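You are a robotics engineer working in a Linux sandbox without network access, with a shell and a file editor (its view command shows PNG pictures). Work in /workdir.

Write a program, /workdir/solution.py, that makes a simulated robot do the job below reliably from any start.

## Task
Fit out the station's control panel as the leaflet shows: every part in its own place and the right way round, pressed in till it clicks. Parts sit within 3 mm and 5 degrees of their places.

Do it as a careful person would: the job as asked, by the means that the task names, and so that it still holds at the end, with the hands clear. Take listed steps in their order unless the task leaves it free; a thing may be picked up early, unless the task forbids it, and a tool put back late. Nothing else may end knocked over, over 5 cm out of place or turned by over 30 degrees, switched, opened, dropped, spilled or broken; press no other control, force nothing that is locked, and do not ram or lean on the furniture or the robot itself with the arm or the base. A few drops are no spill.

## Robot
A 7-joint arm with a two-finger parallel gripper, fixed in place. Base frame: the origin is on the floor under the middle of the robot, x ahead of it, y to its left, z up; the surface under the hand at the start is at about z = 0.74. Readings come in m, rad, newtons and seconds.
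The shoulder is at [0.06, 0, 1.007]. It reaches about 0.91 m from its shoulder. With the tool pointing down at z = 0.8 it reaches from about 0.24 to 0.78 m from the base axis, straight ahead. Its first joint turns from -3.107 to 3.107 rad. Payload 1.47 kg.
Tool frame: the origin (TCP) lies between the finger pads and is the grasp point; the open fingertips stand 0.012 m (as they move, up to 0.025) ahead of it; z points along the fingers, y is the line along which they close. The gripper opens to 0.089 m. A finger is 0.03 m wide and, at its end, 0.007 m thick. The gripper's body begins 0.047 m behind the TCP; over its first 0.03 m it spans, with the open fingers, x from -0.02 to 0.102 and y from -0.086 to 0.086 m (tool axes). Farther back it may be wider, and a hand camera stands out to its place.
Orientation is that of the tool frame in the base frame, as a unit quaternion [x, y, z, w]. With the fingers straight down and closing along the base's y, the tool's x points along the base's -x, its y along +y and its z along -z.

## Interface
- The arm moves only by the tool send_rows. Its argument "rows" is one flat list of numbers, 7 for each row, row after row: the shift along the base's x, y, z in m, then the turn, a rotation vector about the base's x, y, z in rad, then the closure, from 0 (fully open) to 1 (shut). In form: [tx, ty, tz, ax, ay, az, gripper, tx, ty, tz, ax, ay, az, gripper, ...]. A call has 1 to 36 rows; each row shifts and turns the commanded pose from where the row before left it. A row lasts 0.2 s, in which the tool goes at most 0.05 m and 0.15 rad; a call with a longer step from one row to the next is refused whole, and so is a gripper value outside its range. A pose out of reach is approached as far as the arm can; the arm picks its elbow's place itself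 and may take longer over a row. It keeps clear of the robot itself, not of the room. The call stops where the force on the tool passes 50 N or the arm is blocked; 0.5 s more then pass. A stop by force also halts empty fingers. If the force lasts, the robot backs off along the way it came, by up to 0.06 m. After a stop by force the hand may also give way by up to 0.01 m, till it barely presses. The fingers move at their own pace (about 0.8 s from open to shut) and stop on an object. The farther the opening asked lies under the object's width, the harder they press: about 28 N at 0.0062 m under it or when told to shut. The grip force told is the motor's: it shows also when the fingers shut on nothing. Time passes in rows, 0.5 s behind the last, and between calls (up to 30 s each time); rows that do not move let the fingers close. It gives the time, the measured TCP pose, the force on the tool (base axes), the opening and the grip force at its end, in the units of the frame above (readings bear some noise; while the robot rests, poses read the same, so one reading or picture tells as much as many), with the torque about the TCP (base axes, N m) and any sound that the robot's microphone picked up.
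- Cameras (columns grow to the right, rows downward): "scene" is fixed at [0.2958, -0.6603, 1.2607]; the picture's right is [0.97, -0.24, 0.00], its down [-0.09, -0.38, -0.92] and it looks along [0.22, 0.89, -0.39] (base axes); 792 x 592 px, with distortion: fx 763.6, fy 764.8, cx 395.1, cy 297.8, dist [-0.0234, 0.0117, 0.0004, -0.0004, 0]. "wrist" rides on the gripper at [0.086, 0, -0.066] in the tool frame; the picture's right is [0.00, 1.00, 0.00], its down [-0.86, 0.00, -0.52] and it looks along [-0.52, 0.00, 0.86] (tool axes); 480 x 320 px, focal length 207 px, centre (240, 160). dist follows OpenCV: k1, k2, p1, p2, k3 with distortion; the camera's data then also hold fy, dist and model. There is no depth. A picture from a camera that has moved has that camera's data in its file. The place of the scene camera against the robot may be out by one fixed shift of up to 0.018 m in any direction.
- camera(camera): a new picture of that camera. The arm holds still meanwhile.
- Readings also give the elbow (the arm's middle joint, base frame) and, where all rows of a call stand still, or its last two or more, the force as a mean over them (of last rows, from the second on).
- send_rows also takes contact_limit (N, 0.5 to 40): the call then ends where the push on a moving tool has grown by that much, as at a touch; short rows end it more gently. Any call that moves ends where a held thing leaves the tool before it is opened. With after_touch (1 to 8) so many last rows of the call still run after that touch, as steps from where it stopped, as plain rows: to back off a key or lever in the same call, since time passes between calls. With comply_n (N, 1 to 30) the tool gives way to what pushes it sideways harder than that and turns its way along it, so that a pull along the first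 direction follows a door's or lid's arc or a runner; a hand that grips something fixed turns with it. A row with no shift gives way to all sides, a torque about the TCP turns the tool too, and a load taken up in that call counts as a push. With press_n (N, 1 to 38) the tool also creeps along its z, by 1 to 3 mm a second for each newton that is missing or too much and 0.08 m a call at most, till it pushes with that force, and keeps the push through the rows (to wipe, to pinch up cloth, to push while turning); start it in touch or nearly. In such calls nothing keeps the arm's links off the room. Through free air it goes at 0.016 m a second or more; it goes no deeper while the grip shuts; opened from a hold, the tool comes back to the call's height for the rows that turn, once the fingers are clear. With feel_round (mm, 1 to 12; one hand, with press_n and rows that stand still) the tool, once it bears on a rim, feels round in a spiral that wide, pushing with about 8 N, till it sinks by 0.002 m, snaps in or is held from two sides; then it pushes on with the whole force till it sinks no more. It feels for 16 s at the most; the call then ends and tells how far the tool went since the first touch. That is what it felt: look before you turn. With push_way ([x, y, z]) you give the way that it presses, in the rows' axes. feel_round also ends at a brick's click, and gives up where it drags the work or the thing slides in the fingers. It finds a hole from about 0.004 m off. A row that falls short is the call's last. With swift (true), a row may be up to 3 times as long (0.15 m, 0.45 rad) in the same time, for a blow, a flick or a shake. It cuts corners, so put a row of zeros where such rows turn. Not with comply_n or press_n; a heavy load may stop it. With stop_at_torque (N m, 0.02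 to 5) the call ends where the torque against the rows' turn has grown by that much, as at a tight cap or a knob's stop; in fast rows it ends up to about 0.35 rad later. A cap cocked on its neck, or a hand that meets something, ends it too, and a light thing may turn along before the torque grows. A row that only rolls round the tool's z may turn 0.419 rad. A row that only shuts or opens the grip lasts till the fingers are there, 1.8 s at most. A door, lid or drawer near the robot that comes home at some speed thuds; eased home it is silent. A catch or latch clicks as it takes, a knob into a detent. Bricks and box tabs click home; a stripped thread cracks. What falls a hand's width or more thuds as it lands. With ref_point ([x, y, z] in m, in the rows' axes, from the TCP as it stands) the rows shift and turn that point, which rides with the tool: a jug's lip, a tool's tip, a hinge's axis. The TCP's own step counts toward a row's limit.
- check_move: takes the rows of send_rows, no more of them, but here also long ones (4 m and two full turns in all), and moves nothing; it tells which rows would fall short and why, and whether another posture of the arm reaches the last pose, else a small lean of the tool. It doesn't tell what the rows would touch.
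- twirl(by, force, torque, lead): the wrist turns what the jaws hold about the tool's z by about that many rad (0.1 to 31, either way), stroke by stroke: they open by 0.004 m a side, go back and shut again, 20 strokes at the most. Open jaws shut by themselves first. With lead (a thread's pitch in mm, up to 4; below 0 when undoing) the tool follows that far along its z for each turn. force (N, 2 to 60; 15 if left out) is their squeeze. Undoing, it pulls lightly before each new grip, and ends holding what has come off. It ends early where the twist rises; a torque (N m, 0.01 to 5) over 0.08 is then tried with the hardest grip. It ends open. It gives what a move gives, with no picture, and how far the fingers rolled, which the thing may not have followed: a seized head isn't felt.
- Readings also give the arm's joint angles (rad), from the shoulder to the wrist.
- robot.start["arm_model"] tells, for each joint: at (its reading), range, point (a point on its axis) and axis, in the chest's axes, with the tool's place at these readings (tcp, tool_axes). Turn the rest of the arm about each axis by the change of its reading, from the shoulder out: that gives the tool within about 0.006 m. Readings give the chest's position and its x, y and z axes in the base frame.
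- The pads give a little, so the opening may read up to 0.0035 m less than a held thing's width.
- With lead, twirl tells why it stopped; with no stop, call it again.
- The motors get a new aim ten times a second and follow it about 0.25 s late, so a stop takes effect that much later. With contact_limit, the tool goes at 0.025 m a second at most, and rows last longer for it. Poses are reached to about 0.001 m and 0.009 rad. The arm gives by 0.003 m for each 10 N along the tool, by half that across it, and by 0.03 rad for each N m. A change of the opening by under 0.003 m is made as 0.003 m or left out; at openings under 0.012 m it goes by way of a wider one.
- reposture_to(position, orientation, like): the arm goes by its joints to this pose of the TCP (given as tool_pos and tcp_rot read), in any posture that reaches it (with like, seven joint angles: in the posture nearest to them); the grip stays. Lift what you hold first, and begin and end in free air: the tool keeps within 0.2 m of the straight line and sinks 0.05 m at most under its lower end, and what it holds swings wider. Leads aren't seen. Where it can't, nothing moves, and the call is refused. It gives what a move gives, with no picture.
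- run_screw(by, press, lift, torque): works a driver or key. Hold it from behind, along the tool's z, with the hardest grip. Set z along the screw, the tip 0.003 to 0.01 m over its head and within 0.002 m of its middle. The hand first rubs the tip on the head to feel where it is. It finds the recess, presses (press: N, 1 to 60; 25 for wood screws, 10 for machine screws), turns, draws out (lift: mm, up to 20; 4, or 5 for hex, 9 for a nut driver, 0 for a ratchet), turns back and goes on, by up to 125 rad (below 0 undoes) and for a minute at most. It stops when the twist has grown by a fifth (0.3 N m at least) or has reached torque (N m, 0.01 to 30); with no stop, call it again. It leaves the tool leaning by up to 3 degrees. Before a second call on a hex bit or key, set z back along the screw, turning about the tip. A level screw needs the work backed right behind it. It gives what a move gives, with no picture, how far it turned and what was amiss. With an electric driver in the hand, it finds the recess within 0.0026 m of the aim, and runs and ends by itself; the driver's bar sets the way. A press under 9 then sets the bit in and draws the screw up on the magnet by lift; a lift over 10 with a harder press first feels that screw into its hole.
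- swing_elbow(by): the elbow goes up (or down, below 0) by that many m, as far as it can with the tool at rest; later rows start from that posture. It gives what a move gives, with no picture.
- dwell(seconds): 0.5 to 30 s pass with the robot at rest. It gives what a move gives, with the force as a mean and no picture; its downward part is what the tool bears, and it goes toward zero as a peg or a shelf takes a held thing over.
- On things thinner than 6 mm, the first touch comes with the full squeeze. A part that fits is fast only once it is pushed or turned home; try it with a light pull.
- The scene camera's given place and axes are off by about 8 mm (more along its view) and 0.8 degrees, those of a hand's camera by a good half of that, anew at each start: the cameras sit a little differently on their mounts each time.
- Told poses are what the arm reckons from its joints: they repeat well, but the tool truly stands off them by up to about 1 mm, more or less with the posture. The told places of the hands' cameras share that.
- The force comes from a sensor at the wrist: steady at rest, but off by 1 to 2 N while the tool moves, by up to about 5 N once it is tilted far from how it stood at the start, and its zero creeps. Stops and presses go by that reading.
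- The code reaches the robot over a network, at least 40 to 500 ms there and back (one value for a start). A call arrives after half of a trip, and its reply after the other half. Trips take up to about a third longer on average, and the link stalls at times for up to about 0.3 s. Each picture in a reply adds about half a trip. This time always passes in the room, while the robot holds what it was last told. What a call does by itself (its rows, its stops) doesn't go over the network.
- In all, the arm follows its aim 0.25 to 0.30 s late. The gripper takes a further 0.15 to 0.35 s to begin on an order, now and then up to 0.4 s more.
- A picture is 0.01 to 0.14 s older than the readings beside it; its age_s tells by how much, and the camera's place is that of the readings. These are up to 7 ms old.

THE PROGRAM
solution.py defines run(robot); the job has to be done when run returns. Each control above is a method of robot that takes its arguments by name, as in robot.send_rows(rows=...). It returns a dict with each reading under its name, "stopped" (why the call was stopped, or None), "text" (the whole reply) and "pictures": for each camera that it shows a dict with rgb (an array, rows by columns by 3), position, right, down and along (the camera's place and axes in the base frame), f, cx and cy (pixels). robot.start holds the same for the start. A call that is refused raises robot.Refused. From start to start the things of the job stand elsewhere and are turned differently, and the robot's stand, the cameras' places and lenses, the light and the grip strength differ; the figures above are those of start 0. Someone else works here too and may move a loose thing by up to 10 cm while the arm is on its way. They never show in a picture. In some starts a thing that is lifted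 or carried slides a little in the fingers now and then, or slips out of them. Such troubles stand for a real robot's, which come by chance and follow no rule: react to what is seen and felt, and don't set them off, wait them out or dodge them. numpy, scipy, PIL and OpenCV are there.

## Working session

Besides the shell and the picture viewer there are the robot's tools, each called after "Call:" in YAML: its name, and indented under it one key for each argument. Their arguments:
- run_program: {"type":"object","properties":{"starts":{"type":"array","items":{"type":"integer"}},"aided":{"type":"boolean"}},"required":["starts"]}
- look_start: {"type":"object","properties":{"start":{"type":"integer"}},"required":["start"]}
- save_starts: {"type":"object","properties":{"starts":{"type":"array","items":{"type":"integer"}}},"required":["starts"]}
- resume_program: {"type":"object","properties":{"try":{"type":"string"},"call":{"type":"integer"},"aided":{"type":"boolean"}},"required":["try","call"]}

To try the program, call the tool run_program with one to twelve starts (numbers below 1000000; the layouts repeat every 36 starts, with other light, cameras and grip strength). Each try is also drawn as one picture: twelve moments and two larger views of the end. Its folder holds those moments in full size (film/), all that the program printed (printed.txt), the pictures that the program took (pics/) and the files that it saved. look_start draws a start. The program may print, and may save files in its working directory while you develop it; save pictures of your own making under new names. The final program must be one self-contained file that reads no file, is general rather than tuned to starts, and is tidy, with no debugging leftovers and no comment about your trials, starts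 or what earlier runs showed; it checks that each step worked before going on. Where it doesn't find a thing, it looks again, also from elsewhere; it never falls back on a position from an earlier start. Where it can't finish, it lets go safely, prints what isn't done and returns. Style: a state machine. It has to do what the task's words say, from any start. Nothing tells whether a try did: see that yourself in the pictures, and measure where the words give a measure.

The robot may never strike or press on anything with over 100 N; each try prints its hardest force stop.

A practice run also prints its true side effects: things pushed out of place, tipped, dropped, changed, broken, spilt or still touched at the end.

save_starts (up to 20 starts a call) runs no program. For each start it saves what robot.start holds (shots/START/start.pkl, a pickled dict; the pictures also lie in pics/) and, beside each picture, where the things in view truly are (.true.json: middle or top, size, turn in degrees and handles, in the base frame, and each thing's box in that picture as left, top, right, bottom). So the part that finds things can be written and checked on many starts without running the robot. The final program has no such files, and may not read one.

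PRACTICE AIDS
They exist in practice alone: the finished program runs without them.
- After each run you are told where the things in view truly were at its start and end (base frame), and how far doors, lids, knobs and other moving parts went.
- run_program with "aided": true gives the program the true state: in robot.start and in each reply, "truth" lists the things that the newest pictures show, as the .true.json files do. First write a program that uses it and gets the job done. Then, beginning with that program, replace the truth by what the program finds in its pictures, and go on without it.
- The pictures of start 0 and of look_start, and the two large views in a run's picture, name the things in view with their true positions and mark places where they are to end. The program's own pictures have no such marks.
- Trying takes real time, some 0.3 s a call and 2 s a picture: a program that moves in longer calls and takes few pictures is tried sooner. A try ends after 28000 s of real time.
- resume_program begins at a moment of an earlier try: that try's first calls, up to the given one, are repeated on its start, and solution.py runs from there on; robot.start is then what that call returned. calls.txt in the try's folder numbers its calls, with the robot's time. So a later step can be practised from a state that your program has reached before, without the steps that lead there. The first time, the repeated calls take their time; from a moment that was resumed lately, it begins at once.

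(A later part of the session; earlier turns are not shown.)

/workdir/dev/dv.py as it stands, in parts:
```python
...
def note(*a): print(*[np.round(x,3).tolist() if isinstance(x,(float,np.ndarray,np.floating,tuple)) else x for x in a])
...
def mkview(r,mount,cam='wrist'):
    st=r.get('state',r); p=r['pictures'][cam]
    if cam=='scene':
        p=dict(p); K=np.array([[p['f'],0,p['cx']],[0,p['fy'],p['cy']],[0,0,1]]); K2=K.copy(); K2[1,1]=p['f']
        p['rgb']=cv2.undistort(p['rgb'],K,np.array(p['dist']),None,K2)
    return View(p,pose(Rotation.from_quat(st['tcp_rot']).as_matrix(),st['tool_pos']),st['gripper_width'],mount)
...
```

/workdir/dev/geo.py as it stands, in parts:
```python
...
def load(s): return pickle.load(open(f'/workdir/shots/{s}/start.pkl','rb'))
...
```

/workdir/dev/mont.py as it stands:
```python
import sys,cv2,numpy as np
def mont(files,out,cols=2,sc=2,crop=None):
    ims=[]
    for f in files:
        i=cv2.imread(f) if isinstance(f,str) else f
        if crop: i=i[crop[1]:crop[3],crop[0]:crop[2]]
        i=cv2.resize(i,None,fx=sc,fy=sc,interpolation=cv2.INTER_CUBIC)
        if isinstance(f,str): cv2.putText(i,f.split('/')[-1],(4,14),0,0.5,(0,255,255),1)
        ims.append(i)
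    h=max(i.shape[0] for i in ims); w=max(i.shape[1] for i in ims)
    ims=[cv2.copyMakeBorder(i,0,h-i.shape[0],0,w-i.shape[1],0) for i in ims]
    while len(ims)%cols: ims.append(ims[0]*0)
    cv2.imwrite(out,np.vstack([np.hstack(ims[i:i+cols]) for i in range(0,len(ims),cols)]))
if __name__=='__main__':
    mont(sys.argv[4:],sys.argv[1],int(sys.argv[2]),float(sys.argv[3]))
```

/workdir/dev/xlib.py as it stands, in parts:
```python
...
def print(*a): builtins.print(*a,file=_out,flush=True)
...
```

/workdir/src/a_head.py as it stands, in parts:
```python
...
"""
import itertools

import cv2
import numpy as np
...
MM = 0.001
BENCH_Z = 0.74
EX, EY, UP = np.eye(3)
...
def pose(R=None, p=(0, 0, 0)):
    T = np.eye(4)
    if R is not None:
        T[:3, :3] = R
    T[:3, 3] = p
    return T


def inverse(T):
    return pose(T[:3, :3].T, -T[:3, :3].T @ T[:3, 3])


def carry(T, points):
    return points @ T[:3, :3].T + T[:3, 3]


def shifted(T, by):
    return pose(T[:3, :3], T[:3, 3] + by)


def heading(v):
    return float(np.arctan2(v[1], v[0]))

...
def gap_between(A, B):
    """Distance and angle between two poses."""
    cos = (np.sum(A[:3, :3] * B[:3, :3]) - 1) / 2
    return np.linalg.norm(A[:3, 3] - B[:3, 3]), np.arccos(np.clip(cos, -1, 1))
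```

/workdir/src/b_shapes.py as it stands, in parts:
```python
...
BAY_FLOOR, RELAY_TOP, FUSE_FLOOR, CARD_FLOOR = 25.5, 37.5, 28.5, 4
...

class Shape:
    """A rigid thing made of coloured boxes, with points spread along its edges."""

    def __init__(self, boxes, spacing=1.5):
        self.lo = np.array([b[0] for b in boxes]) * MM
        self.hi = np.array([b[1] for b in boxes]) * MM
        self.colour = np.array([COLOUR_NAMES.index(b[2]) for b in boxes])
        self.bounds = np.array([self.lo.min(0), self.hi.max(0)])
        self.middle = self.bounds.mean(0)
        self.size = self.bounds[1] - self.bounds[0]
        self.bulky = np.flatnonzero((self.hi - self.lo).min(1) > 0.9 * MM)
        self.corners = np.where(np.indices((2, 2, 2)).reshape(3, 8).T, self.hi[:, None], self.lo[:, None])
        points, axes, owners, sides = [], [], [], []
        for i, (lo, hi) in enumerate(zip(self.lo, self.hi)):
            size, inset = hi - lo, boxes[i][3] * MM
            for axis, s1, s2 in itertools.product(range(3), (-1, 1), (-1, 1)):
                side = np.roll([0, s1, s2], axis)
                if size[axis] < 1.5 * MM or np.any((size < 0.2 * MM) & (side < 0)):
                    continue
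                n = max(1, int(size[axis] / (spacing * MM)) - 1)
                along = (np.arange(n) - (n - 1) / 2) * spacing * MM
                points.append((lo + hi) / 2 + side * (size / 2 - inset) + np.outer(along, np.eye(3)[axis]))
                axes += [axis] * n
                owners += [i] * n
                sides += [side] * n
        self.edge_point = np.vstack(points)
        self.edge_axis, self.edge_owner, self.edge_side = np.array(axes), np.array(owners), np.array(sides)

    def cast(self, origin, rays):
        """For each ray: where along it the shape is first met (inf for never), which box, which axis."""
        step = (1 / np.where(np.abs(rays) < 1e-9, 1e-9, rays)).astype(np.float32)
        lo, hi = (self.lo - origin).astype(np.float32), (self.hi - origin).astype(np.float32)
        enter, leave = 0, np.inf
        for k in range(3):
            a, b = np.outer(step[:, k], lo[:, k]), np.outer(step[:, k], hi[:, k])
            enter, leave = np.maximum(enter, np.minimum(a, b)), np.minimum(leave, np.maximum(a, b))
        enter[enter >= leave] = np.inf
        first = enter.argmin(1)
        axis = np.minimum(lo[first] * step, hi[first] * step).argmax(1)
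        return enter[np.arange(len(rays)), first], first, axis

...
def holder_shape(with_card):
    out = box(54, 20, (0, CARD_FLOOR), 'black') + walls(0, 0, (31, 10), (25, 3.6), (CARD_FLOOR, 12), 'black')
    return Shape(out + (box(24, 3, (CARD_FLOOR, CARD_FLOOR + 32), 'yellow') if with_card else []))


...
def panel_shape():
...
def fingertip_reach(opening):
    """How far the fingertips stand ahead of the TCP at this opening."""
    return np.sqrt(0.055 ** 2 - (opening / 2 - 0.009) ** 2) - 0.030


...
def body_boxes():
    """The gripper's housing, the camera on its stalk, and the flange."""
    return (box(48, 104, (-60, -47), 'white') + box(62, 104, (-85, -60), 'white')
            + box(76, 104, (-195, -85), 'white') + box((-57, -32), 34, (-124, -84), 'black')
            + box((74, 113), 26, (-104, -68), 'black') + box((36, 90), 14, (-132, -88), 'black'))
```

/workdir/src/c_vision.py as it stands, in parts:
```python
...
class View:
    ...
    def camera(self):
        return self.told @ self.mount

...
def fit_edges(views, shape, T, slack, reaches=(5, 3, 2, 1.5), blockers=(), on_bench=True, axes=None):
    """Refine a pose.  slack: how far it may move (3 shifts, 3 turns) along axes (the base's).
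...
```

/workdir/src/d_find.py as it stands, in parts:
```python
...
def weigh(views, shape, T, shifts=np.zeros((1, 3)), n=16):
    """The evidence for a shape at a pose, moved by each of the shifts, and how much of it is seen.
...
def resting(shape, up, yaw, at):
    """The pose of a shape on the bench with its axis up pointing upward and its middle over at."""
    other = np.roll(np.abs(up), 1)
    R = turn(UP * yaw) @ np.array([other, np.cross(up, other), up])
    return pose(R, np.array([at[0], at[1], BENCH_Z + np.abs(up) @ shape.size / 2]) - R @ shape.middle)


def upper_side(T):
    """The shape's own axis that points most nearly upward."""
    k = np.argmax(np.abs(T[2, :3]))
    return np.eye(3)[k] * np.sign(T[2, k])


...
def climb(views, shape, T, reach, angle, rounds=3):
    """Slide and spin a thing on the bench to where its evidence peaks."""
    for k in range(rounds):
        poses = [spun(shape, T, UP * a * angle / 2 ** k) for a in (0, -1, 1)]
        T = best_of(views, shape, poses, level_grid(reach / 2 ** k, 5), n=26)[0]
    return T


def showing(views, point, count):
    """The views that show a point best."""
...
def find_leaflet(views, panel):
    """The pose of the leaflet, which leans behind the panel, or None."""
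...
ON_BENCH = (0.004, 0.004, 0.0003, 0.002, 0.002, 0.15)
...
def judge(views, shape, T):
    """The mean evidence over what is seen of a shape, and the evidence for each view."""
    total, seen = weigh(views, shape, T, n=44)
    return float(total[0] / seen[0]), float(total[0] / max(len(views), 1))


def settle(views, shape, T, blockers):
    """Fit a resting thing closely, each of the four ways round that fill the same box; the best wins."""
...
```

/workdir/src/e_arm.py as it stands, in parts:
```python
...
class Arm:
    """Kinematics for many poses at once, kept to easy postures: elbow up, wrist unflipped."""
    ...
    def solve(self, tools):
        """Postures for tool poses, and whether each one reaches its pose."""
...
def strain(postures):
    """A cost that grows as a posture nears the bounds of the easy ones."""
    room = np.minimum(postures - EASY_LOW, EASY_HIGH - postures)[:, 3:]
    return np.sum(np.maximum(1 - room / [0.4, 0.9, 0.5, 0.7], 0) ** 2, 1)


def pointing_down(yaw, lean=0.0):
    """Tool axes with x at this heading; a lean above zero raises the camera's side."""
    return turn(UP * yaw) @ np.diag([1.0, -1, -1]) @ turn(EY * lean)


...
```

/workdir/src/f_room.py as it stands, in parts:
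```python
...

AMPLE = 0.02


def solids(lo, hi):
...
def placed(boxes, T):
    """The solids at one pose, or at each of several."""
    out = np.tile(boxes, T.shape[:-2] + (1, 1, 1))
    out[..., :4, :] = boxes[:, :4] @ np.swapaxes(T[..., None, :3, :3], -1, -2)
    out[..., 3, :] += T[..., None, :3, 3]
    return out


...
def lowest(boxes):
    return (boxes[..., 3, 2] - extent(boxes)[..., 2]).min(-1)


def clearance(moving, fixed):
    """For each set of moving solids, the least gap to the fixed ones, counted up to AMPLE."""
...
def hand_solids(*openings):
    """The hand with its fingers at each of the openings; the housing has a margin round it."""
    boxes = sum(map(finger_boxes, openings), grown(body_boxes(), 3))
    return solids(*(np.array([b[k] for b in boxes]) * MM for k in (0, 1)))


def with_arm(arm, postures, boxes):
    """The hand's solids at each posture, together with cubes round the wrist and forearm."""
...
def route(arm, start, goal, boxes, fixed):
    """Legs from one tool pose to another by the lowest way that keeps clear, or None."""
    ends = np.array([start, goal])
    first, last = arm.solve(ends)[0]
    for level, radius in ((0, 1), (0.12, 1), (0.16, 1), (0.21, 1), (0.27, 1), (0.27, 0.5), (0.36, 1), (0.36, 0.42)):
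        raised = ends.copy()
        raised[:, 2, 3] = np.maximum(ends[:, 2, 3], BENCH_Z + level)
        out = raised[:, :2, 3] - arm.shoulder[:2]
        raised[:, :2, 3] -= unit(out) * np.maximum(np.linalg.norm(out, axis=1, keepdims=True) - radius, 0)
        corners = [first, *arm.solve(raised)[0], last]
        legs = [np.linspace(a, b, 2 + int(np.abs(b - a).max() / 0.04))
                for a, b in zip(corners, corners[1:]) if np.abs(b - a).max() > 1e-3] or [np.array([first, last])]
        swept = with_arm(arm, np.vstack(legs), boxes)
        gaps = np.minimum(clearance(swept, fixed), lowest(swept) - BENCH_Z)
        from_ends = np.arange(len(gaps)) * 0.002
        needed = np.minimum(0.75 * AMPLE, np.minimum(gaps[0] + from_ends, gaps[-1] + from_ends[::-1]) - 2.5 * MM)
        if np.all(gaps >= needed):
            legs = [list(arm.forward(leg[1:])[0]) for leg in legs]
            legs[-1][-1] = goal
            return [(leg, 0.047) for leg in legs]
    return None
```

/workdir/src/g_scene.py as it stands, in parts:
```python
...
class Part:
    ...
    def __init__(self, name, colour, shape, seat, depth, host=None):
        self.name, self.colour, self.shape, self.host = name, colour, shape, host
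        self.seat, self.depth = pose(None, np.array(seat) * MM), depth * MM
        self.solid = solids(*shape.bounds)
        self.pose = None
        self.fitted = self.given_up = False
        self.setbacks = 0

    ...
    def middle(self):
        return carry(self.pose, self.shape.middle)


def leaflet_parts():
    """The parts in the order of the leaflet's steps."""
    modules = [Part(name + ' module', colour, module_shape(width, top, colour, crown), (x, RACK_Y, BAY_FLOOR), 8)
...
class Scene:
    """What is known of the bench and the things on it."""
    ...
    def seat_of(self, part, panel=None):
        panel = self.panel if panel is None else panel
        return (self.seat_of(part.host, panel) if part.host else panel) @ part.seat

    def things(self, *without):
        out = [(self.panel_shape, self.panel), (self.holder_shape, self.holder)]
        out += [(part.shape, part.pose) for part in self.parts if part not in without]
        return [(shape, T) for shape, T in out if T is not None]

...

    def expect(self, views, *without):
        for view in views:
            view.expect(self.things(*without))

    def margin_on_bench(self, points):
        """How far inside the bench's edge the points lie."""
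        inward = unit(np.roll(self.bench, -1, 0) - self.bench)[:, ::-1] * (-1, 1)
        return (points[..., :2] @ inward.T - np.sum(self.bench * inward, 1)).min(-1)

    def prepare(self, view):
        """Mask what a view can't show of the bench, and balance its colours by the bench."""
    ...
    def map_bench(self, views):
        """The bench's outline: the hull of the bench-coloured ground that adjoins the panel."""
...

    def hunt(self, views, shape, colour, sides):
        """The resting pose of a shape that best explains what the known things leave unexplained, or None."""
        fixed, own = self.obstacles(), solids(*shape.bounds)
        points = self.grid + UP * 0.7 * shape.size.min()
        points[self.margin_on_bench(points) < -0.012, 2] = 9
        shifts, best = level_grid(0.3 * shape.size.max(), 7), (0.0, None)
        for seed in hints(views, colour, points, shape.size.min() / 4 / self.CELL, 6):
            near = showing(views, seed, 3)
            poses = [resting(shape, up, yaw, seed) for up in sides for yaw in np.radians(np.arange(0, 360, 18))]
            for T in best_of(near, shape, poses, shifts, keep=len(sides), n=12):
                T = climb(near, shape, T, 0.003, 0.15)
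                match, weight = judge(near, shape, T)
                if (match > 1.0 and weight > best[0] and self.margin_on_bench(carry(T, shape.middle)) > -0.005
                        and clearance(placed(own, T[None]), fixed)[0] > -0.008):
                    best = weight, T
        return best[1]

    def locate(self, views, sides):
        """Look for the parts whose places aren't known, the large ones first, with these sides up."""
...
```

View /workdir/v/a.png

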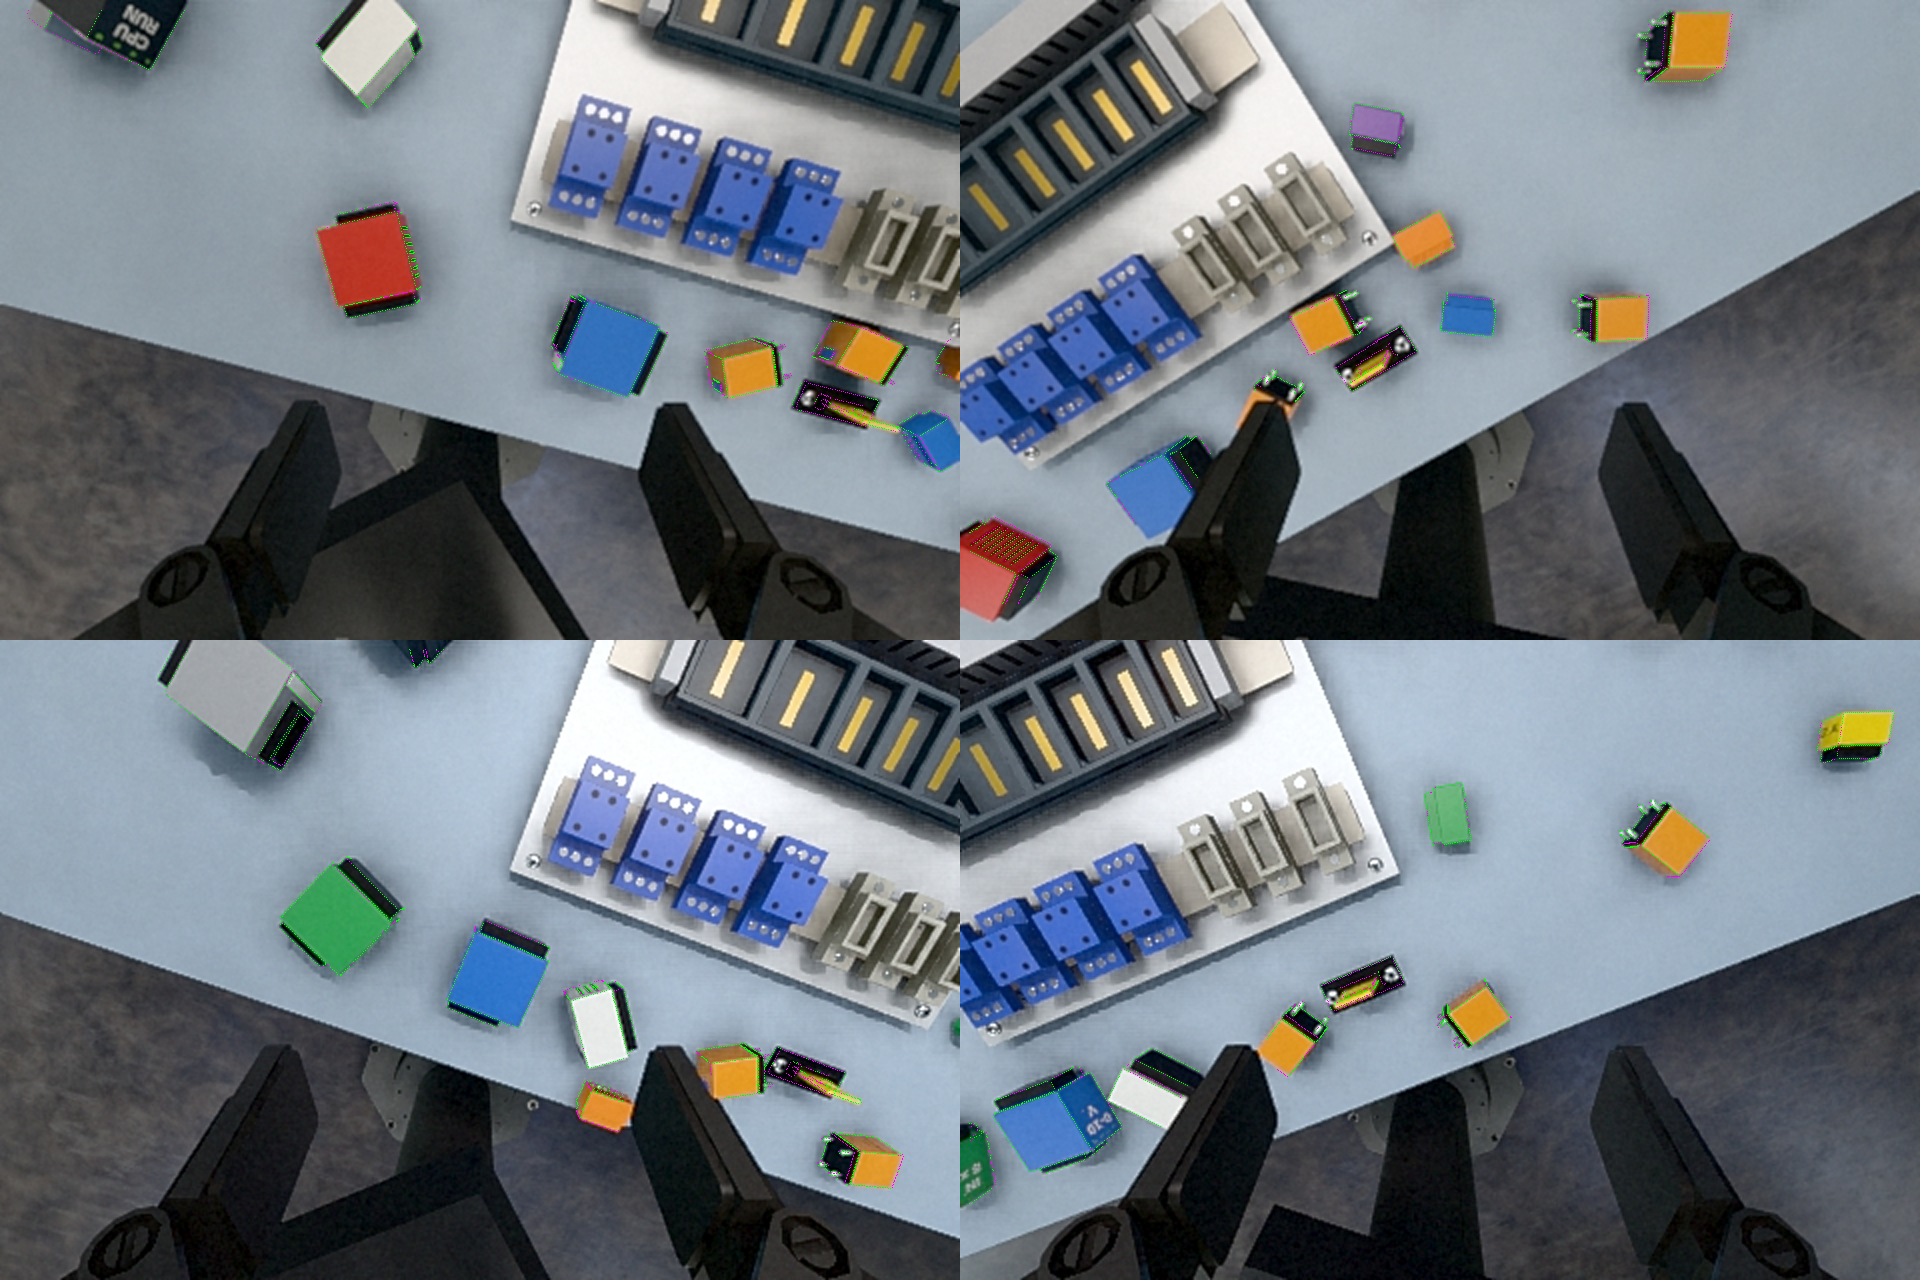

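```bash
cd /workdir && python - <<'E'
s=open('src/b_shapes.py').read()
s=s.replace("""    def __init__(self, boxes, spacing=1.5):
""","""    def __init__(self, boxes, spacing=1.5):
        self.boxes = boxes
""")
s=s.replace('''class Shape:''','''def moved_boxes(boxes, by):
    return [(lo + by, hi + by, *rest) for lo, hi, *rest in boxes]


class Shape:''')
s=s.replace('''    def cast(self, origin''','''    def keep_edges_near(self, point, radius):
        near = np.linalg.norm(self.edge_point - point, axis=1) < radius
        self.edge_point, self.edge_axis = self.edge_point[near], self.edge_axis[near]
        self.edge_owner, self.edge_side = self.edge_owner[near], self.edge_side[near]
        return self

    def cast(self, origin''')
open('src/b_shapes.py','w').write(s)
s=open('src/a_head.py').read()
s=s.replace("import itertools\n","import itertools\nfrom collections import namedtuple\n")
s=s.replace('''def shifted(T, by):
    return pose(T[:3, :3], T[:3, 3] + by)
''','''def shifted(T, by):
    """One pose or several, moved along the base's axes."""
    out = T.copy()
    out[..., :3, 3] += by
    return out
''')
open('src/a_head.py','w').write(s)
s=open('src/f_room.py').read()
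s=s.replace("lowest(swept) - BENCH_Z)\n","lowest(swept) - BENCH_Z - LYING_HEIGHT)\n").replace("AMPLE = 0.02\n","AMPLE = 0.02\nLYING_HEIGHT = 0.04\n")
s=s.replace("(0.12, 1), (0.16, 1)","(0.13, 1), (0.17, 1)")
open('src/f_room.py','w').write(s)
s=open('src/g_scene.py').read()
s=s.replace('''    def expect(self, views''','''    def assembly(self, part):
        """The panel with what is fitted to it, with the edges round a part's seat only."""
        boxes = list(self.panel_shape.boxes)
        for other in self.parts:
            if other.fitted:
                boxes += moved_boxes(other.shape.boxes, self.seat_of(other, np.eye(4))[:3, 3] / MM)
        return Shape(boxes).keep_edges_near(self.seat_of(part, np.eye(4))[:3, 3], 0.065)

    def expect(self, views''')
s=s.replace('''    def hunt(self''','''    def review(self, views, *without):
        """Forget the places of loose parts which these views show not to be there."""
        for part in self.loose:
            if part.pose is None or part in without:
                continue
            near = [view for view in showing(views, part.middle, 4)
                    if np.linalg.norm(view.camera[:3, 3] - part.middle) < 0.4]
            if near:
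                self.expect(near, part)
                total, seen = weigh(near, part.shape, part.pose, n=30)
                if seen[0] > 0.5 * part.shape.size.prod() / part.shape.size.max() and total[0] < 0.8 * seen[0]:
                    note('missing', part.name, total[0] / seen[0])
                    part.lose()

    def refit(self, views, part):
        """Measure a resting part anew.  Tells whether it is still there."""
        self.expect(views, part)
        blockers = self.things(part)
        if part is self.card:
            shape, on_holder = holder_shape(True), pose(None, UP * CARD_FLOOR * MM)
            self.holder, share = fit_edges(views, shape, self.holder, ON_BENCH, (4, 2.5, 1.5), blockers[:1])
            T = self.holder @ on_holder
            match = judge(views, part.shape, T)[0]
        else:
            T, match, share = settle(views, part.shape, climb(views, part.shape, part.pose, 0.006, 0.15), blockers)
        note('refit', part.name, gap_between(T, part.pose), upper_side(T), match, share)
        if match > 1.0 and share > 0.4:
            part.pose = T
        else:
            part.lose()
        return part.pose is not None

    def hunt(self''')
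s=s.replace('''        self.pose = None
        self.fitted =''','''        self.pose = self.last_seen = None
        self.fitted =''')
s=s.replace('''        return carry(self.pose, self.shape.middle)
''','''        return carry(self.pose, self.shape.middle)

    def lose(self):
        self.last_seen, self.pose = self.middle, None
''')
open('src/g_scene.py','w').write(s)
E
cat > src/h_plan.py <<'E'


# ---------------------------------------------------------------- planning

HOVER = 0.055
Grasp = namedtuple('Grasp', 'tool width opening hold')
Move = namedtuple('Move', 'part grasp place')


def grasps(shape, closing, approaches):
    """Grasps in a part's frame that close along one of its axes; hold tells how well the pads cover it."""
    lo, hi = shape.lo[0], shape.hi[0]
    centre, width = np.where(closing, shape.middle, (lo + hi) / 2), np.abs(closing) @ shape.size
    face = (lo + hi) / 2 + (hi - lo) * ((np.indices((9, 9, 9)).reshape(3, -1).T + 0.5) / 9 - 0.5)
    face_area = np.prod((hi - lo)[closing == 0])
    tips = np.array([(side, 0, depth) for side in range(-9, 10, 3) for depth in range(-12, 13, 3)]) * MM
    out = []
    for approach, across in itertools.product(approaches, (closing, -closing)):
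        R = np.array([np.cross(across, approach), across, approach]).T
        x, _, z = ((face - centre) @ R - tips[:, None]).transpose(2, 0, 1)
        covered = np.sqrt(face_area * np.mean((np.abs(x) < 0.014) & (z < 0) & (z > -0.036), 1))
        inside = tips[:, 2] - ((shape.corners - centre) @ approach).min()
        for tip, size in zip(tips[inside < 0.04], covered[inside < 0.04]):
            if size > 0.009:
                tool = pose(R, centre + R @ tip - approach * fingertip_reach(width))
                hold = 2 * min(size / 0.024, 1) - abs(tip[0]) / 0.03
                out += [Grasp(tool, width, width + 2 * gap, hold + bonus) for gap, bonus in ((0.007, 0.6), (0.0035, 0))]
    return out


def leaning(up, toward, degrees):
    return [-up * np.cos(a) - toward * np.sin(a) for a in np.radians(degrees)]


def turning_grasps(shape, up, goal):
    """Grasps with which a part's side goal can be brought to the top."""
    return grasps(shape, np.cross(up, goal), leaning(up, goal, (30, 35, 45, 55, 60)))


def shifting_grasps(shape, up):
    level = [axis for axis in np.eye(3) if axis @ up == 0]
    return [grasp for closing in level
            for grasp in grasps(shape, closing, leaning(up, np.cross(up, closing), (0, -20, 20, -35, 35, -50, 50)))]


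def above_bench(shape, candidates, T):
    """The grasps that keep the hand off the bench with the part at this pose."""
    tools = T @ np.array([grasp.tool for grasp in candidates])
    kinds, keep = np.array([grasp.opening for grasp in candidates]), np.zeros(len(candidates), bool)
    for opening in np.unique(kinds):
        same = kinds == opening
        boxes = placed(hand_solids(opening, candidates[np.argmax(same)].width), tools[same])
        keep[same] = lowest(boxes) > BENCH_Z + 2.5 * MM
    return list(itertools.compress(candidates, keep))


class Planner:
    """Chooses grasps, and places on the bench."""

    def __init__(self, arm, scene):
        self.arm, self.scene = arm, scene

    def comfort(self, candidates, tools, obstacles, least_room):
        """How good it is to come down to each tool pose with its grasp: -inf without reach or room."""
        postures, reached = self.arm.solve(tools)
        reached &= self.arm.solve(shifted(tools, UP * HOVER))[1]
        kinds, room = np.array([grasp.opening for grasp in candidates]), np.full(len(tools), -1.0)
        for opening in np.unique(kinds[reached]):
            same = reached & (kinds == opening)
            boxes = with_arm(self.arm, postures[same], hand_solids(opening, candidates[np.argmax(same)].width))
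            room[same] = np.minimum(clearance(boxes, obstacles), lowest(boxes[:, :len(body_boxes())]) - BENCH_Z)
        return np.where(room > least_room, 2 * np.minimum(room / 0.01, 1) - strain(postures), -np.inf)

    def ranked(self, part, candidates, poses, least_room):
        """The grasps that work with the part at each of the poses, the best first."""
        obstacles = self.scene.obstacles(part)
        for T in poses:
            candidates = candidates and above_bench(part.shape, candidates, T)
        if not candidates:
            return []
        tools = np.array([grasp.tool for grasp in candidates])
        merit = np.array([grasp.hold for grasp in candidates])
        for T in poses:
            merit += self.comfort(candidates, T @ tools, obstacles, least_room) / len(poses)
        return [candidates[i] for i in np.argsort(-merit) if np.isfinite(merit[i])]

    def plugging_grasps(self, part):
        """Grasps from above, rather with the camera on the side where the panel is still empty."""
        return [grasp._replace(hold=grasp.hold + grasp.tool[0, 0]) for grasp in grasps(part.shape, EY, [-UP])]

    def next_grasps(self, part, up):
        """A few grasps, one of which has to work for a part to get on from resting with this side up."""
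        if up @ UP > 0:
            return self.ranked(part, self.plugging_grasps(part), [self.scene.seat_of(part)], MM)[:1]
        goal = EX if up @ UP < 0 else UP
        found = turning_grasps(part.shape, up, goal)
        for side in up, goal:
            found = above_bench(part.shape, found, resting(part.shape, side, 0, (0, 0)))
        kinds = {tuple(grasp.tool[:3, :3].ravel()): grasp for grasp in sorted(found, key=lambda grasp: grasp.hold)}
        return list(kinds.values())

    def free_spots(self, part, near):
        """Spots on the bench with room round them, in easy reach and not far from a point."""
        scene = self.scene
        points = scene.grid[::4, ::4].reshape(-1, 3)
        radius = np.linalg.norm(points - scene.shoulder, axis=1)
        points = points[(radius > 0.33) & (radius < 0.68) & (scene.margin_on_bench(points) > 0.045)]
        boxes = scene.obstacles(part)
        local = np.einsum('bij,nbj->nbi', boxes[:, :3], points[:, None] + UP * 0.01 - boxes[:, 3])
        free = np.linalg.norm(np.maximum(np.abs(local) - boxes[:, 4], 0), axis=2).min(1)
        merit = np.minimum(free, 0.09) - 0.12 * np.linalg.norm(points - near, axis=1)
        merit[free < np.linalg.norm(part.shape.size) / 2] = -np.inf
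        return [points[i] for i in np.argsort(-merit)[:24] if np.isfinite(merit[i])]

    def place_for(self, part, grasp, up, near, least_room):
        """Where to set a part down, held so and with this side up, so that it can be taken on from there."""
        spots = self.free_spots(part, near)
        if not spots:
            return None
        obstacles = self.scene.obstacles(part)
        poses = np.array([resting(part.shape, up, yaw, at) for at in spots for yaw in np.radians(np.arange(0, 360, 15))])
        merit = self.comfort([grasp] * len(poses), poses @ grasp.tool, obstacles, least_room)
        poses, merit = poses[np.isfinite(merit)], merit[np.isfinite(merit)]
        if not len(poses):
            return None
        onward = [self.comfort([other] * len(poses), poses @ other.tool, obstacles, least_room)
                  for other in self.next_grasps(part, up)]
        merit += np.max(onward or 0, 0) - 2 * np.linalg.norm(poses[:, :3, 3] - near, axis=1)
        return poses[np.argmax(merit)] if np.isfinite(merit.max()) else None

    def setting_down(self, part, candidates, up, least_room):
        candidates = above_bench(part.shape, candidates, resting(part.shape, up, 0, (0, 0)))
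        tried = set()
        for grasp in self.ranked(part, candidates, [part.pose], least_room):
            kind = tuple(grasp.tool[:3, :3].ravel())
            if kind not in tried:
                tried.add(kind)
                place = self.place_for(part, grasp, up, part.middle, 0.006)
                if place is not None:
                    return Move(part, grasp, place)
        return None

    def progress(self, part, least_room):
        """A move that plugs the part in (its place is None) or brings it a quarter turn nearer to upright."""
        up = upper_side(part.pose)
        if up @ UP > 0:
            found = self.ranked(part, self.plugging_grasps(part), [part.pose, self.scene.seat_of(part)], least_room)
            return Move(part, found[0], None) if found else None
        for goal in (EX, -EX) if up @ UP < 0 else (UP,):
            move = self.setting_down(part, turning_grasps(part.shape, up, goal), goal, least_room)
            if move:
                return move
        return None

    def shifting(self, part, least_room):
        up = upper_side(part.pose)
        return self.setting_down(part, shifting_grasps(part.shape, up), up, least_room)

    def next_move(self, part):
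        """The next move for a part's sake; a neighbour is moved if there is no other way."""
        for least_room in 3 * MM, 1.2 * MM:
            move = self.progress(part, least_room) or (part is not self.scene.card and self.shifting(part, least_room))
            if move:
                return move
        others = [other for other in self.scene.loose if other.pose is not None and other not in (part, self.scene.card)]
        for other in sorted(others, key=lambda other: np.linalg.norm(other.middle - part.middle))[:4]:
            move = self.shifting(other, 2 * MM)
            if move:
                return move
        return None
E
cat > dev/t10.py <<'E'
from dv import *
import dv
dv.note=lambda *a:None
cal=pickle.load(open('dev/cal.pkl','rb'))
for s in map(int,sys.argv[1:]):
    P,mount=cal[s]
    d=pickle.load(open(f'shots/{s}/start.pkl','rb')); arm=Arm(d)
    fn=f'dev/scene{s}.pkl'
    if not os.path.exists(fn):
        L=pickle.load(open(f'runs/009_start{s}/log.pkl','rb')); V=[mkview(r,mount) for t,r in L]
        sc=Scene(arm.shoulder); sc.panel=P
        for v in V: sc.prepare(v)
        sc.leaflet=find_leaflet([V[i] for i in (0,2,4,6)],P)
        for v in V: sc.prepare(v)
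        sc.map_bench(V[:8])
        for v in V: sc.prepare(v)
        sc.locate(V,(EX,)); pickle.dump(sc,open(fn,'wb'))
    sc=pickle.load(open(fn,'rb')); pl=Planner(arm,sc); print('start',s,[p.name for p in sc.lost])
    for p in sc.parts:
        if p.pose is None: p.pose=sc.seat_of(p); p.fitted=True; continue
        for k in range(5):
            t=time.time(); m=pl.next_move(p)
            if m is None: print(p.name,'STUCK'); break
            T=m.part.pose@m.grasp.tool; lean=np.degrees(np.arcsin(T[2,0]))
            c=carry(inverse(m.grasp.tool),m.part.shape.middle)*1000
            txt=f'{m.part.name[-14:]:14s} lean {lean:4.0f} gap {(m.grasp.opening-m.grasp.width)*500:.0f} hold {m.grasp.hold:.1f} c {c[0]:.0f},{c[2]:.0f} t {time.time()-t:.1f}'
            if m.place is None:
                print(txt,'plug'); break
            print(txt,upper_side(m.place),'dist %.2f'%np.linalg.norm(m.place[:3,3]-m.part.pose[:3,3]),end=' | '); m.part.pose=m.place
        p.pose=sc.seat_of(p); p.fitted=True
E
python dev/t10.py 0 6
```

```text
start 0 []
power module   lean  -20 gap 7 hold 2.6 c 1,22 t 1.8 [1. 0. 0.] dist 0.03 | power module   lean  -35 gap 7 hold 2.6 c -1,26 t 0.4 [0. 0. 1.] dist 0.07 | power module   lean    0 gap 7 hold 3.6 c 0,21 t 0.1 plug
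ocessor module lean  -35 gap 7 hold 2.6 c 1,25 t 0.4 [0. 0. 1.] dist 0.05 | ocessor module lean    0 gap 7 hold 3.5 c -3,24 t 0.1 plug
input module   lean  -30 gap 7 hold 2.6 c -1,20 t 0.4 [0. 0. 1.] dist 0.07 | input module   lean    0 gap 7 hold 3.3 c -9,18 t 0.2 plug
output module  lean  -20 gap 7 hold 2.6 c -1,17 t 1.9 [1. 0. 0.] dist 0.02 | output module  lean  -20 gap 7 hold 2.6 c 0,14 t 2.0 [1. 0. 0.] dist 0.03 | output module  lean  -20 gap 7 hold 2.6 c 0,14 t 1.9 [1. 0. 0.] dist 0.03 | output module  lean  -20 gap 7 hold 2.6 c -1,17 t 2.0 [1. 0. 0.] dist 0.03 | output module  lean  -20 gap 7 hold 2.6 c -1,17 t 2.1 [1. 0. 0.] dist 0.03 | nalogue module lean  -20 gap 7 hold 2.6 c 0,14 t 1.5 [1. 0. 0.] dist 0.02 | nalogue module lean  -20 gap 7 hold 2.6 c 0,14 t 1.7 [1. 0. 0.] dist 0.02 | nalogue module lean  -20 gap 7 hold 2.6 c 0,14 t 1.7 [1. 0. 0.] dist 0.03 | nalogue module lean  -20 gap 7 hold 2.6 c 0,14 t 1.3 [1. 0. 0.] dist 0.03 | nalogue module lean  -20 gap 7 hold 2.6 c 0,14 t 1.4 [1. 0. 0.] dist 0.03 | end module     lean    0 gap 7 hold 2.6 c -0,15 t 1.2 [1. 0. 0.] dist 0.03 | end module     lean  -30 gap 7 hold 2.1 c -0,22 t 0.3 [0. 0. 1.] dist 0.09 | end module     lean    0 gap 7 hold 3.1 c -6,18 t 0.1 plug
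e power module lean  -35 gap 7 hold 1.5 c -0,31 t 0.4 [1. 0. 0.] dist 0.05 | e power module lean  -30 gap 7 hold 1.4 c -2,29 t 0.2 [0. 0. 1.] dist 0.30 | e power module lean    0 gap 7 hold 2.8 c 0,24 t 0.1 plug
e input module lean    0 gap 7 hold 2.0 c 0,22 t 0.3 [1. 0. 0.] dist 0.00 | e input module lean  -30 gap 7 hold 1.4 c -2,29 t 0.2 [0. 0. 1.] dist 0.01 | e input module lean    0 gap 7 hold 2.4 c 0,30 t 0.1 plug
 output module lean   -0 gap 7 hold 2.0 c 0,22 t 0.4 [1. 0. 0.] dist 0.01 |  output module lean  -30 gap 7 hold 1.4 c -2,29 t 0.2 [0. 0. 1.] dist 0.05 |  output module lean    0 gap 7 hold 2.8 c 0,24 t 0.1 plug
nalogue module lean  -20 gap 7 hold 1.9 c 0,25 t 0.5 [1. 0. 0.] dist 0.01 | nalogue module lean  -20 gap 7 hold 1.9 c 0,25 t 0.6 [1. 0. 0.] dist 0.00 | nalogue module lean  -20 gap 7 hold 1.9 c 0,25 t 0.6 [1. 0. 0.] dist 0.00 | nalogue module lean  -20 gap 7 hold 1.9 c 0,25 t 0.6 [1. 0. 0.] dist 0.00 | nalogue module lean  -20 gap 7 hold 1.9 c 0,25 t 0.7 [1. 0. 0.] dist 0.00 | memory card    lean   -0 gap 7 hold 2.9 c 0,30 t 0.2 plug
relay 1        lean  -20 gap 7 hold 2.3 c 5,20 t 1.7 [1. 0. 0.] dist 0.03 | relay 1        lean  -20 gap 7 hold 2.2 c -0,20 t 1.3 [1. 0. 0.] dist 0.04 | relay 1        lean  -20 gap 7 hold 2.2 c -0,20 t 1.4 [1. 0. 0.] dist 0.02 | relay 1        lean  -20 gap 7 hold 2.2 c -0,20 t 1.6 [1. 0. 0.] dist 0.03 | relay 1        lean  -20 gap 7 hold 2.2 c -0,20 t 1.8 [1. 0. 0.] dist 0.03 | relay 2        lean  -35 gap 7 hold 1.9 c -1,28 t 0.5 [0. 0. 1.] dist 0.11 | relay 2        lean    0 gap 7 hold 3.6 c 0,21 t 0.1 plug
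relay 3        lean  -20 gap 7 hold 1.8 c 9,17 t 1.4 [1. 0. 0.] dist 0.12 | relay 3        lean  -20 gap 7 hold 2.2 c -0,20 t 1.7 [1. 0. 0.] dist 0.03 | relay 3        lean  -20 gap 7 hold 2.2 c -0,20 t 1.7 [1. 0. 0.] dist 0.04 | relay 3        lean  -20 gap 7 hold 2.3 c -5,24 t 1.7 [1. 0. 0.] dist 0.01 | relay 3        lean  -20 gap 7 hold 2.3 c -5,24 t 1.5 [1. 0. 0.] dist 0.00 | relay 4        lean  -20 gap 7 hold 2.3 c -5,24 t 1.6 [1. 0. 0.] dist 0.03 | relay 4        lean  -20 gap 7 hold 2.3 c -5,24 t 1.6 [1. 0. 0.] dist 0.02 | relay 4        lean  -20 gap 7 hold 2.3 c -5,24 t 1.8 [1. 0. 0.] dist 0.02 | relay 4        lean  -20 gap 7 hold 2.3 c -5,24 t 1.8 [1. 0. 0.] dist 0.02 | relay 4        lean  -20 gap 7 hold 2.3 c -5,24 t 1.6 [1. 0. 0.] dist 0.02 | e fuse carrier lean  -35 gap 7 hold 1.4 c -0,31 t 0.4 [1. 0. 0.] dist 0.07 | e fuse carrier lean    0 gap 7 hold 2.0 c 0,22 t 0.4 [1. 0. 0.] dist 0.02 | e fuse carrier lean    0 gap 7 hold 2.0 c 0,22 t 0.4 [1. 0. 0.] dist 0.02 | e fuse carrier lean    0 gap 7 hold 2.0 c 0,22 t 0.4 [1. 0. 0.] dist 0.00 | e fuse carrier lean    0 gap 7 hold 2.0 c 0,22 t 0.4 [1. 0. 0.] dist 0.00 | w fuse carrier lean    0 gap 7 hold 2.0 c 0,22 t 0.3 [1. 0. 0.] dist 0.01 | w fuse carrier lean    0 gap 7 hold 2.0 c 0,22 t 0.4 [1. 0. 0.] dist 0.02 | w fuse carrier lean    0 gap 7 hold 2.0 c 0,22 t 0.4 [1. 0. 0.] dist 0.02 | w fuse carrier lean    0 gap 7 hold 2.0 c 0,22 t 0.4 [1. 0. 0.] dist 0.02 | w fuse carrier lean    0 gap 7 hold 2.0 c 0,22 t 0.4 [1. 0. 0.] dist 0.02 | white fuse carrier STUCK
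start 6 []
power module   lean  -35 gap 7 hold 2.6 c -1,26 t 0.5 [0. 0. 1.] dist 0.08 | power module   lean    0 gap 7 hold 3.6 c 0,15 t 0.2 plug
ocessor module lean   -0 gap 7 hold 2.6 c 1,11 t 2.3 [1. 0. 0.] dist 0.06 | ocessor module lean  -35 gap 7 hold 2.6 c 1,25 t 1.1 [0. 0. 1.] dist 0.24 | ocessor module lean    0 gap 7 hold 3.5 c -3,18 t 0.2 plug
input module   lean  -20 gap 7 hold 2.6 c 0,14 t 2.3 [1. 0. 0.] dist 0.04 | input module   lean  -20 gap 7 hold 2.6 c 0,14 t 2.2 [1. 0. 0.] dist 0.03 | input module   lean  -20 gap 7 hold 2.6 c 0,14 t 1.6 [1. 0. 0.] dist 0.03 | input module   lean  -20 gap 7 hold 2.6 c -1,17 t 1.5 [1. 0. 0.] dist 0.03 | input module   lean  -20 gap 7 hold 2.6 c -1,17 t 1.6 [1. 0. 0.] dist 0.03 | output module  lean   45 gap 7 hold 2.3 c 1,26 t 0.4 [0. 0. 1.] dist 0.04 | output module  lean    0 gap 7 hold 3.3 c -9,15 t 0.1 plug
nalogue module lean  -20 gap 7 hold 2.6 c 0,14 t 1.1 [1. 0. 0.] dist 0.04 | nalogue module lean  -20 gap 7 hold 2.6 c 0,14 t 1.4 [1. 0. 0.] dist 0.03 | nalogue module lean  -20 gap 7 hold 2.6 c 0,14 t 1.7 [1. 0. 0.] dist 0.03 | nalogue module lean  -20 gap 7 hold 2.6 c -1,17 t 1.5 [1. 0. 0.] dist 0.03 | nalogue module lean  -20 gap 7 hold 2.6 c -1,17 t 1.7 [1. 0. 0.] dist 0.03 | end module     lean  -20 gap 7 hold 2.4 c 0,21 t 1.3 [1. 0. 0.] dist 0.05 | end module     lean  -20 gap 7 hold 2.4 c 0,21 t 1.2 [1. 0. 0.] dist 0.02 | end module     lean  -20 gap 7 hold 2.4 c 0,21 t 1.2 [1. 0. 0.] dist 0.02 | end module     lean  -20 gap 7 hold 2.4 c 0,21 t 1.2 [1. 0. 0.] dist 0.02 | end module     lean  -20 gap 7 hold 2.4 c 0,21 t 1.2 [1. 0. 0.] dist 0.02 | e power module lean  -20 gap 7 hold 1.5 c 0,25 t 0.4 [1. 0. 0.] dist 0.05 | e power module lean  -20 gap 7 hold 1.9 c 0,25 t 0.5 [1. 0. 0.] dist 0.00 | e power module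 lean  -20 gap 7 hold 1.9 c 0,25 t 0.5 [1. 0. 0.] dist 0.00 | e power module lean  -20 gap 7 hold 1.9 c 0,25 t 0.5 [1. 0. 0.] dist 0.00 | e power module lean  -20 gap 7 hold 1.9 c 0,25 t 0.5 [1. 0. 0.] dist 0.00 | e input module lean  -20 gap 7 hold 1.7 c 3,25 t 0.4 [1. 0. 0.] dist 0.02 | e input module lean  -20 gap 7 hold 1.9 c 0,25 t 0.5 [1. 0. 0.] dist 0.02 | e input module lean    0 gap 7 hold 2.0 c 0,22 t 0.5 [1. 0. 0.] dist 0.02 | e input module lean    0 gap 7 hold 2.0 c 0,22 t 0.7 [1. 0. 0.] dist 0.02 | e input module lean    0 gap 7 hold 2.0 c 0,22 t 0.7 [1. 0. 0.] dist 0.03 |  output module lean    0 gap 7 hold 2.0 c 0,22 t 0.5 [1. 0. 0.] dist 0.02 |  output module lean    0 gap 7 hold 2.0 c 0,22 t 0.7 [1. 0. 0.] dist 0.00 |  output module lean    0 gap 7 hold 2.0 c 0,22 t 0.7 [1. 0. 0.] dist 0.00 |  output module lean    0 gap 7 hold 2.0 c 0,22 t 0.7 [1. 0. 0.] dist 0.00 |  output module lean    0 gap 7 hold 2.0 c 0,22 t 0.7 [1. 0. 0.] dist 0.00 | nalogue module lean   -0 gap 7 hold 2.0 c 0,22 t 0.5 [1. 0. 0.] dist 0.03 | nalogue module lean    0 gap 7 hold 2.0 c 0,22 t 0.6 [1. 0. 0.] dist 0.02 | nalogue module lean    0 gap 7 hold 2.0 c 0,22 t 0.5 [1. 0. 0.] dist 0.02 | nalogue module lean    0 gap 7 hold 2.0 c 0,22 t 0.5 [1. 0. 0.] dist 0.00 | nalogue module lean    0 gap 7 hold 2.0 c 0,22 t 0.6 [1. 0. 0.] dist 0.00 | memory card    lean    0 gap 7 hold 2.9 c 0,30 t 0.2 plug
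relay 1        lean  -20 gap 7 hold 2.2 c 8,20 t 1.3 [1. 0. 0.] dist 0.04 | relay 1        lean  -20 gap 7 hold 2.3 c 5,20 t 1.3 [1. 0. 0.] dist 0.02 | relay 1        lean  -20 gap 7 hold 2.2 c -0,20 t 1.2 [1. 0. 0.] dist 0.03 | relay 1        lean  -20 gap 7 hold 2.2 c -0,20 t 1.8 [1. 0. 0.] dist 0.03 | relay 1        lean  -20 gap 7 hold 2.2 c -0,20 t 1.8 [1. 0. 0.] dist 0.03 | relay 2        lean    0 gap 7 hold 2.4 c 0,17 t 1.6 [1. 0. 0.] dist 0.01 | relay 2        lean    0 gap 7 hold 2.4 c 0,17 t 1.4 [1. 0. 0.] dist 0.03 | relay 2        lean    0 gap 7 hold 2.4 c 0,17 t 0.9 [1. 0. 0.] dist 0.01 | relay 2        lean    0 gap 7 hold 2.4 c 0,17 t 1.2 [1. 0. 0.] dist 0.00 | relay 2        lean    0 gap 7 hold 2.4 c 0,17 t 1.1 [1. 0. 0.] dist 0.00 | relay 3        lean  -30 gap 7 hold 2.1 c -4,27 t 0.2 [0. 0. 1.] dist 0.18 | relay 3        lean    0 gap 7 hold 3.6 c 0,21 t 0.1 plug
relay 4        lean  -20 gap 7 hold 2.3 c -5,24 t 1.6 [1. 0. 0.] dist 0.05 | relay 4        lean  -20 gap 7 hold 2.3 c -5,24 t 1.5 [1. 0. 0.] dist 0.02 | relay 4        lean  -20 gap 7 hold 2.3 c -5,24 t 1.4 [1. 0. 0.] dist 0.02 | relay 4        lean  -20 gap 7 hold 2.3 c -5,24 t 1.9 [1. 0. 0.] dist 0.02 | relay 4        lean  -20 gap 7 hold 2.3 c -5,24 t 2.0 [1. 0. 0.] dist 0.02 | e fuse carrier lean   35 gap 7 hold 1.2 c -9,25 t 0.4 [1. 0. 0.] dist 0.17 | e fuse carrier lean    0 gap 7 hold 2.0 c 0,22 t 0.4 [1. 0. 0.] dist 0.02 | e fuse carrier lean    0 gap 7 hold 2.0 c 0,22 t 0.4 [1. 0. 0.] dist 0.02 | e fuse carrier lean    0 gap 7 hold 2.0 c 0,22 t 0.4 [1. 0. 0.] dist 0.02 | e fuse carrier lean    0 gap 7 hold 2.0 c 0,22 t 0.3 [1. 0. 0.] dist 0.02 | w fuse carrier lean   -0 gap 7 hold 2.0 c 0,22 t 0.3 [1. 0. 0.] dist 0.01 | w fuse carrier lean    0 gap 7 hold 2.0 c 0,22 t 0.3 [1. 0. 0.]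 dist 0.02 | w fuse carrier lean    0 gap 7 hold 2.0 c 0,22 t 0.3 [1. 0. 0.] dist 0.02 | w fuse carrier lean    0 gap 7 hold 2.0 c 0,22 t 0.3 [1. 0. 0.] dist 0.02 | w fuse carrier lean    0 gap 7 hold 2.0 c 0,22 t 0.3 [1. 0. 0.] dist 0.02 | e fuse carrier lean   20 gap 7 hold 1.5 c 0,26 t 0.3 [1. 0. 0.] dist 0.13 | e fuse carrier lean    0 gap 7 hold 2.0 c 0,22 t 0.3 [1. 0. 0.] dist 0.02 | e fuse carrier lean    0 gap 7 hold 2.0 c 0,22 t 0.3 [1. 0. 0.] dist 0.02 | e fuse carrier lean    0 gap 7 hold 2.0 c 0,22 t 0.3 [1. 0. 0.] dist 0.02 | e fuse carrier lean    0 gap 7 hold 2.0 c 0,22 t 0.3 [1. 0. 0.] dist 0.02 | 
```

```bash
cd /workdir && cat > dev/t11.py <<'E'
from dv import *
d=pickle.load(open(f'shots/0/start.pkl','rb')); arm=Arm(d); sc=pickle.load(open('dev/scene0.pkl','rb')); pl=Planner(arm,sc)
for p in (sc.parts[2],sc.parts[6],sc.parts[11],sc.parts[15]):
    for g in pl.next_grasps(p,EX):
        o=[]
        for side in EX,UP:
            T=resting(p.shape,side,0,(0,0))@g.tool; b=placed(hand_solids(g.opening,g.width),T)
            o+=[round(np.degrees(np.arcsin(T[2,0]))),round(1000*(lowest(b[:6])-BENCH_Z))]
        print(p.name[:8],o,round(g.hold,2),end='; ')
    print()
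for lean in (60,45,-30,-35):
  for r in (0.35,0.5,0.65):
    Ts=[pose(pointing_down(np.radians(a),np.radians(lean)),arm.shoulder*[1,1,0]+[r,0,BENCH_Z+0.03]) for a in range(-180,180,20)]
    q,ok=arm.solve(Ts); print(lean,r,' '.join(f'{s:3.1f}' if k else ' - ' for s,k in zip(strain(q),ok)))
E
python dev/t11.py
```

```text
input mo [-30, 29, 60, 30] 2.6; input mo [-35, 19, 55, 42] 2.4; input mo [45, 42, -45, 12] 2.46; input mo [-45, 5, 45, 66] 1.57; input mo [55, 26, -35, 40] 2.36; input mo [60, 16, -30, 48] 2.39; 
terminal [-30, 30, 60, 17] 1.37; 
relay 1 [-30, 31, 60, 28] 2.08; relay 1 [-35, 19, 55, 32] 1.94; relay 1 [45, 45, -45, 9] 1.73; relay 1 [-45, 3, 45, 59] 1.18; relay 1 [55, 27, -35, 31] 1.71; relay 1 [60, 18, -30, 40] 1.67; 

60 0.35  -   -   -   -   -   -   -   -   -   -   -   -   -   -   -   -   -   - 
60 0.5  -   -   -   -   -   -   -   -   -   -   -   -   -   -   -   -   -   - 
60 0.65  -   -   -   -   -   -   -   -   -   -   -   -   -   -   -   -   -   - 
45 0.35  -   -   -   -   -   -   -   -   -   -   -   -   -   -   -   -   -   - 
45 0.5  -   -   -   -   -   -   -   -   -   -   -   -   -   -   -   -   -   - 
45 0.65  -   -   -   -   -  1.0 0.9 1.6  -   -   -  1.6 0.9 1.0  -   -   -   - 
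-30 0.35  -   -   -  0.6 0.1 0.0 0.0 0.0 0.0 0.0 0.0 0.0 0.0 0.0 0.1 0.6  -   - 
-30 0.5  -   -   -  0.3 0.0 0.0 0.0 0.0 0.0 0.0 0.0 0.0 0.0 0.0 0.0 0.3  -   - 
-30 0.65  -   -  0.7 0.1 0.0 0.0 0.1  -   -   -   -   -  0.1 0.0 0.0 0.1 0.7  - 
-35 0.35  -   -  1.6 0.4 0.0 0.0 0.0 0.0 0.0 0.0 0.0 0.0 0.0 0.0 0.0 0.4 1.6  - 
-35 0.5  -   -  1.2 0.2 0.0 0.0 0.0 0.0 0.0 0.0 0.0 0.0 0.0 0.0 0.0 0.2 1.2  - 
-35 0.65  -   -  0.7 0.1 0.0 0.0  -   -   -   -   -   -   -  0.0 0.0 0.1 0.7  - 
```

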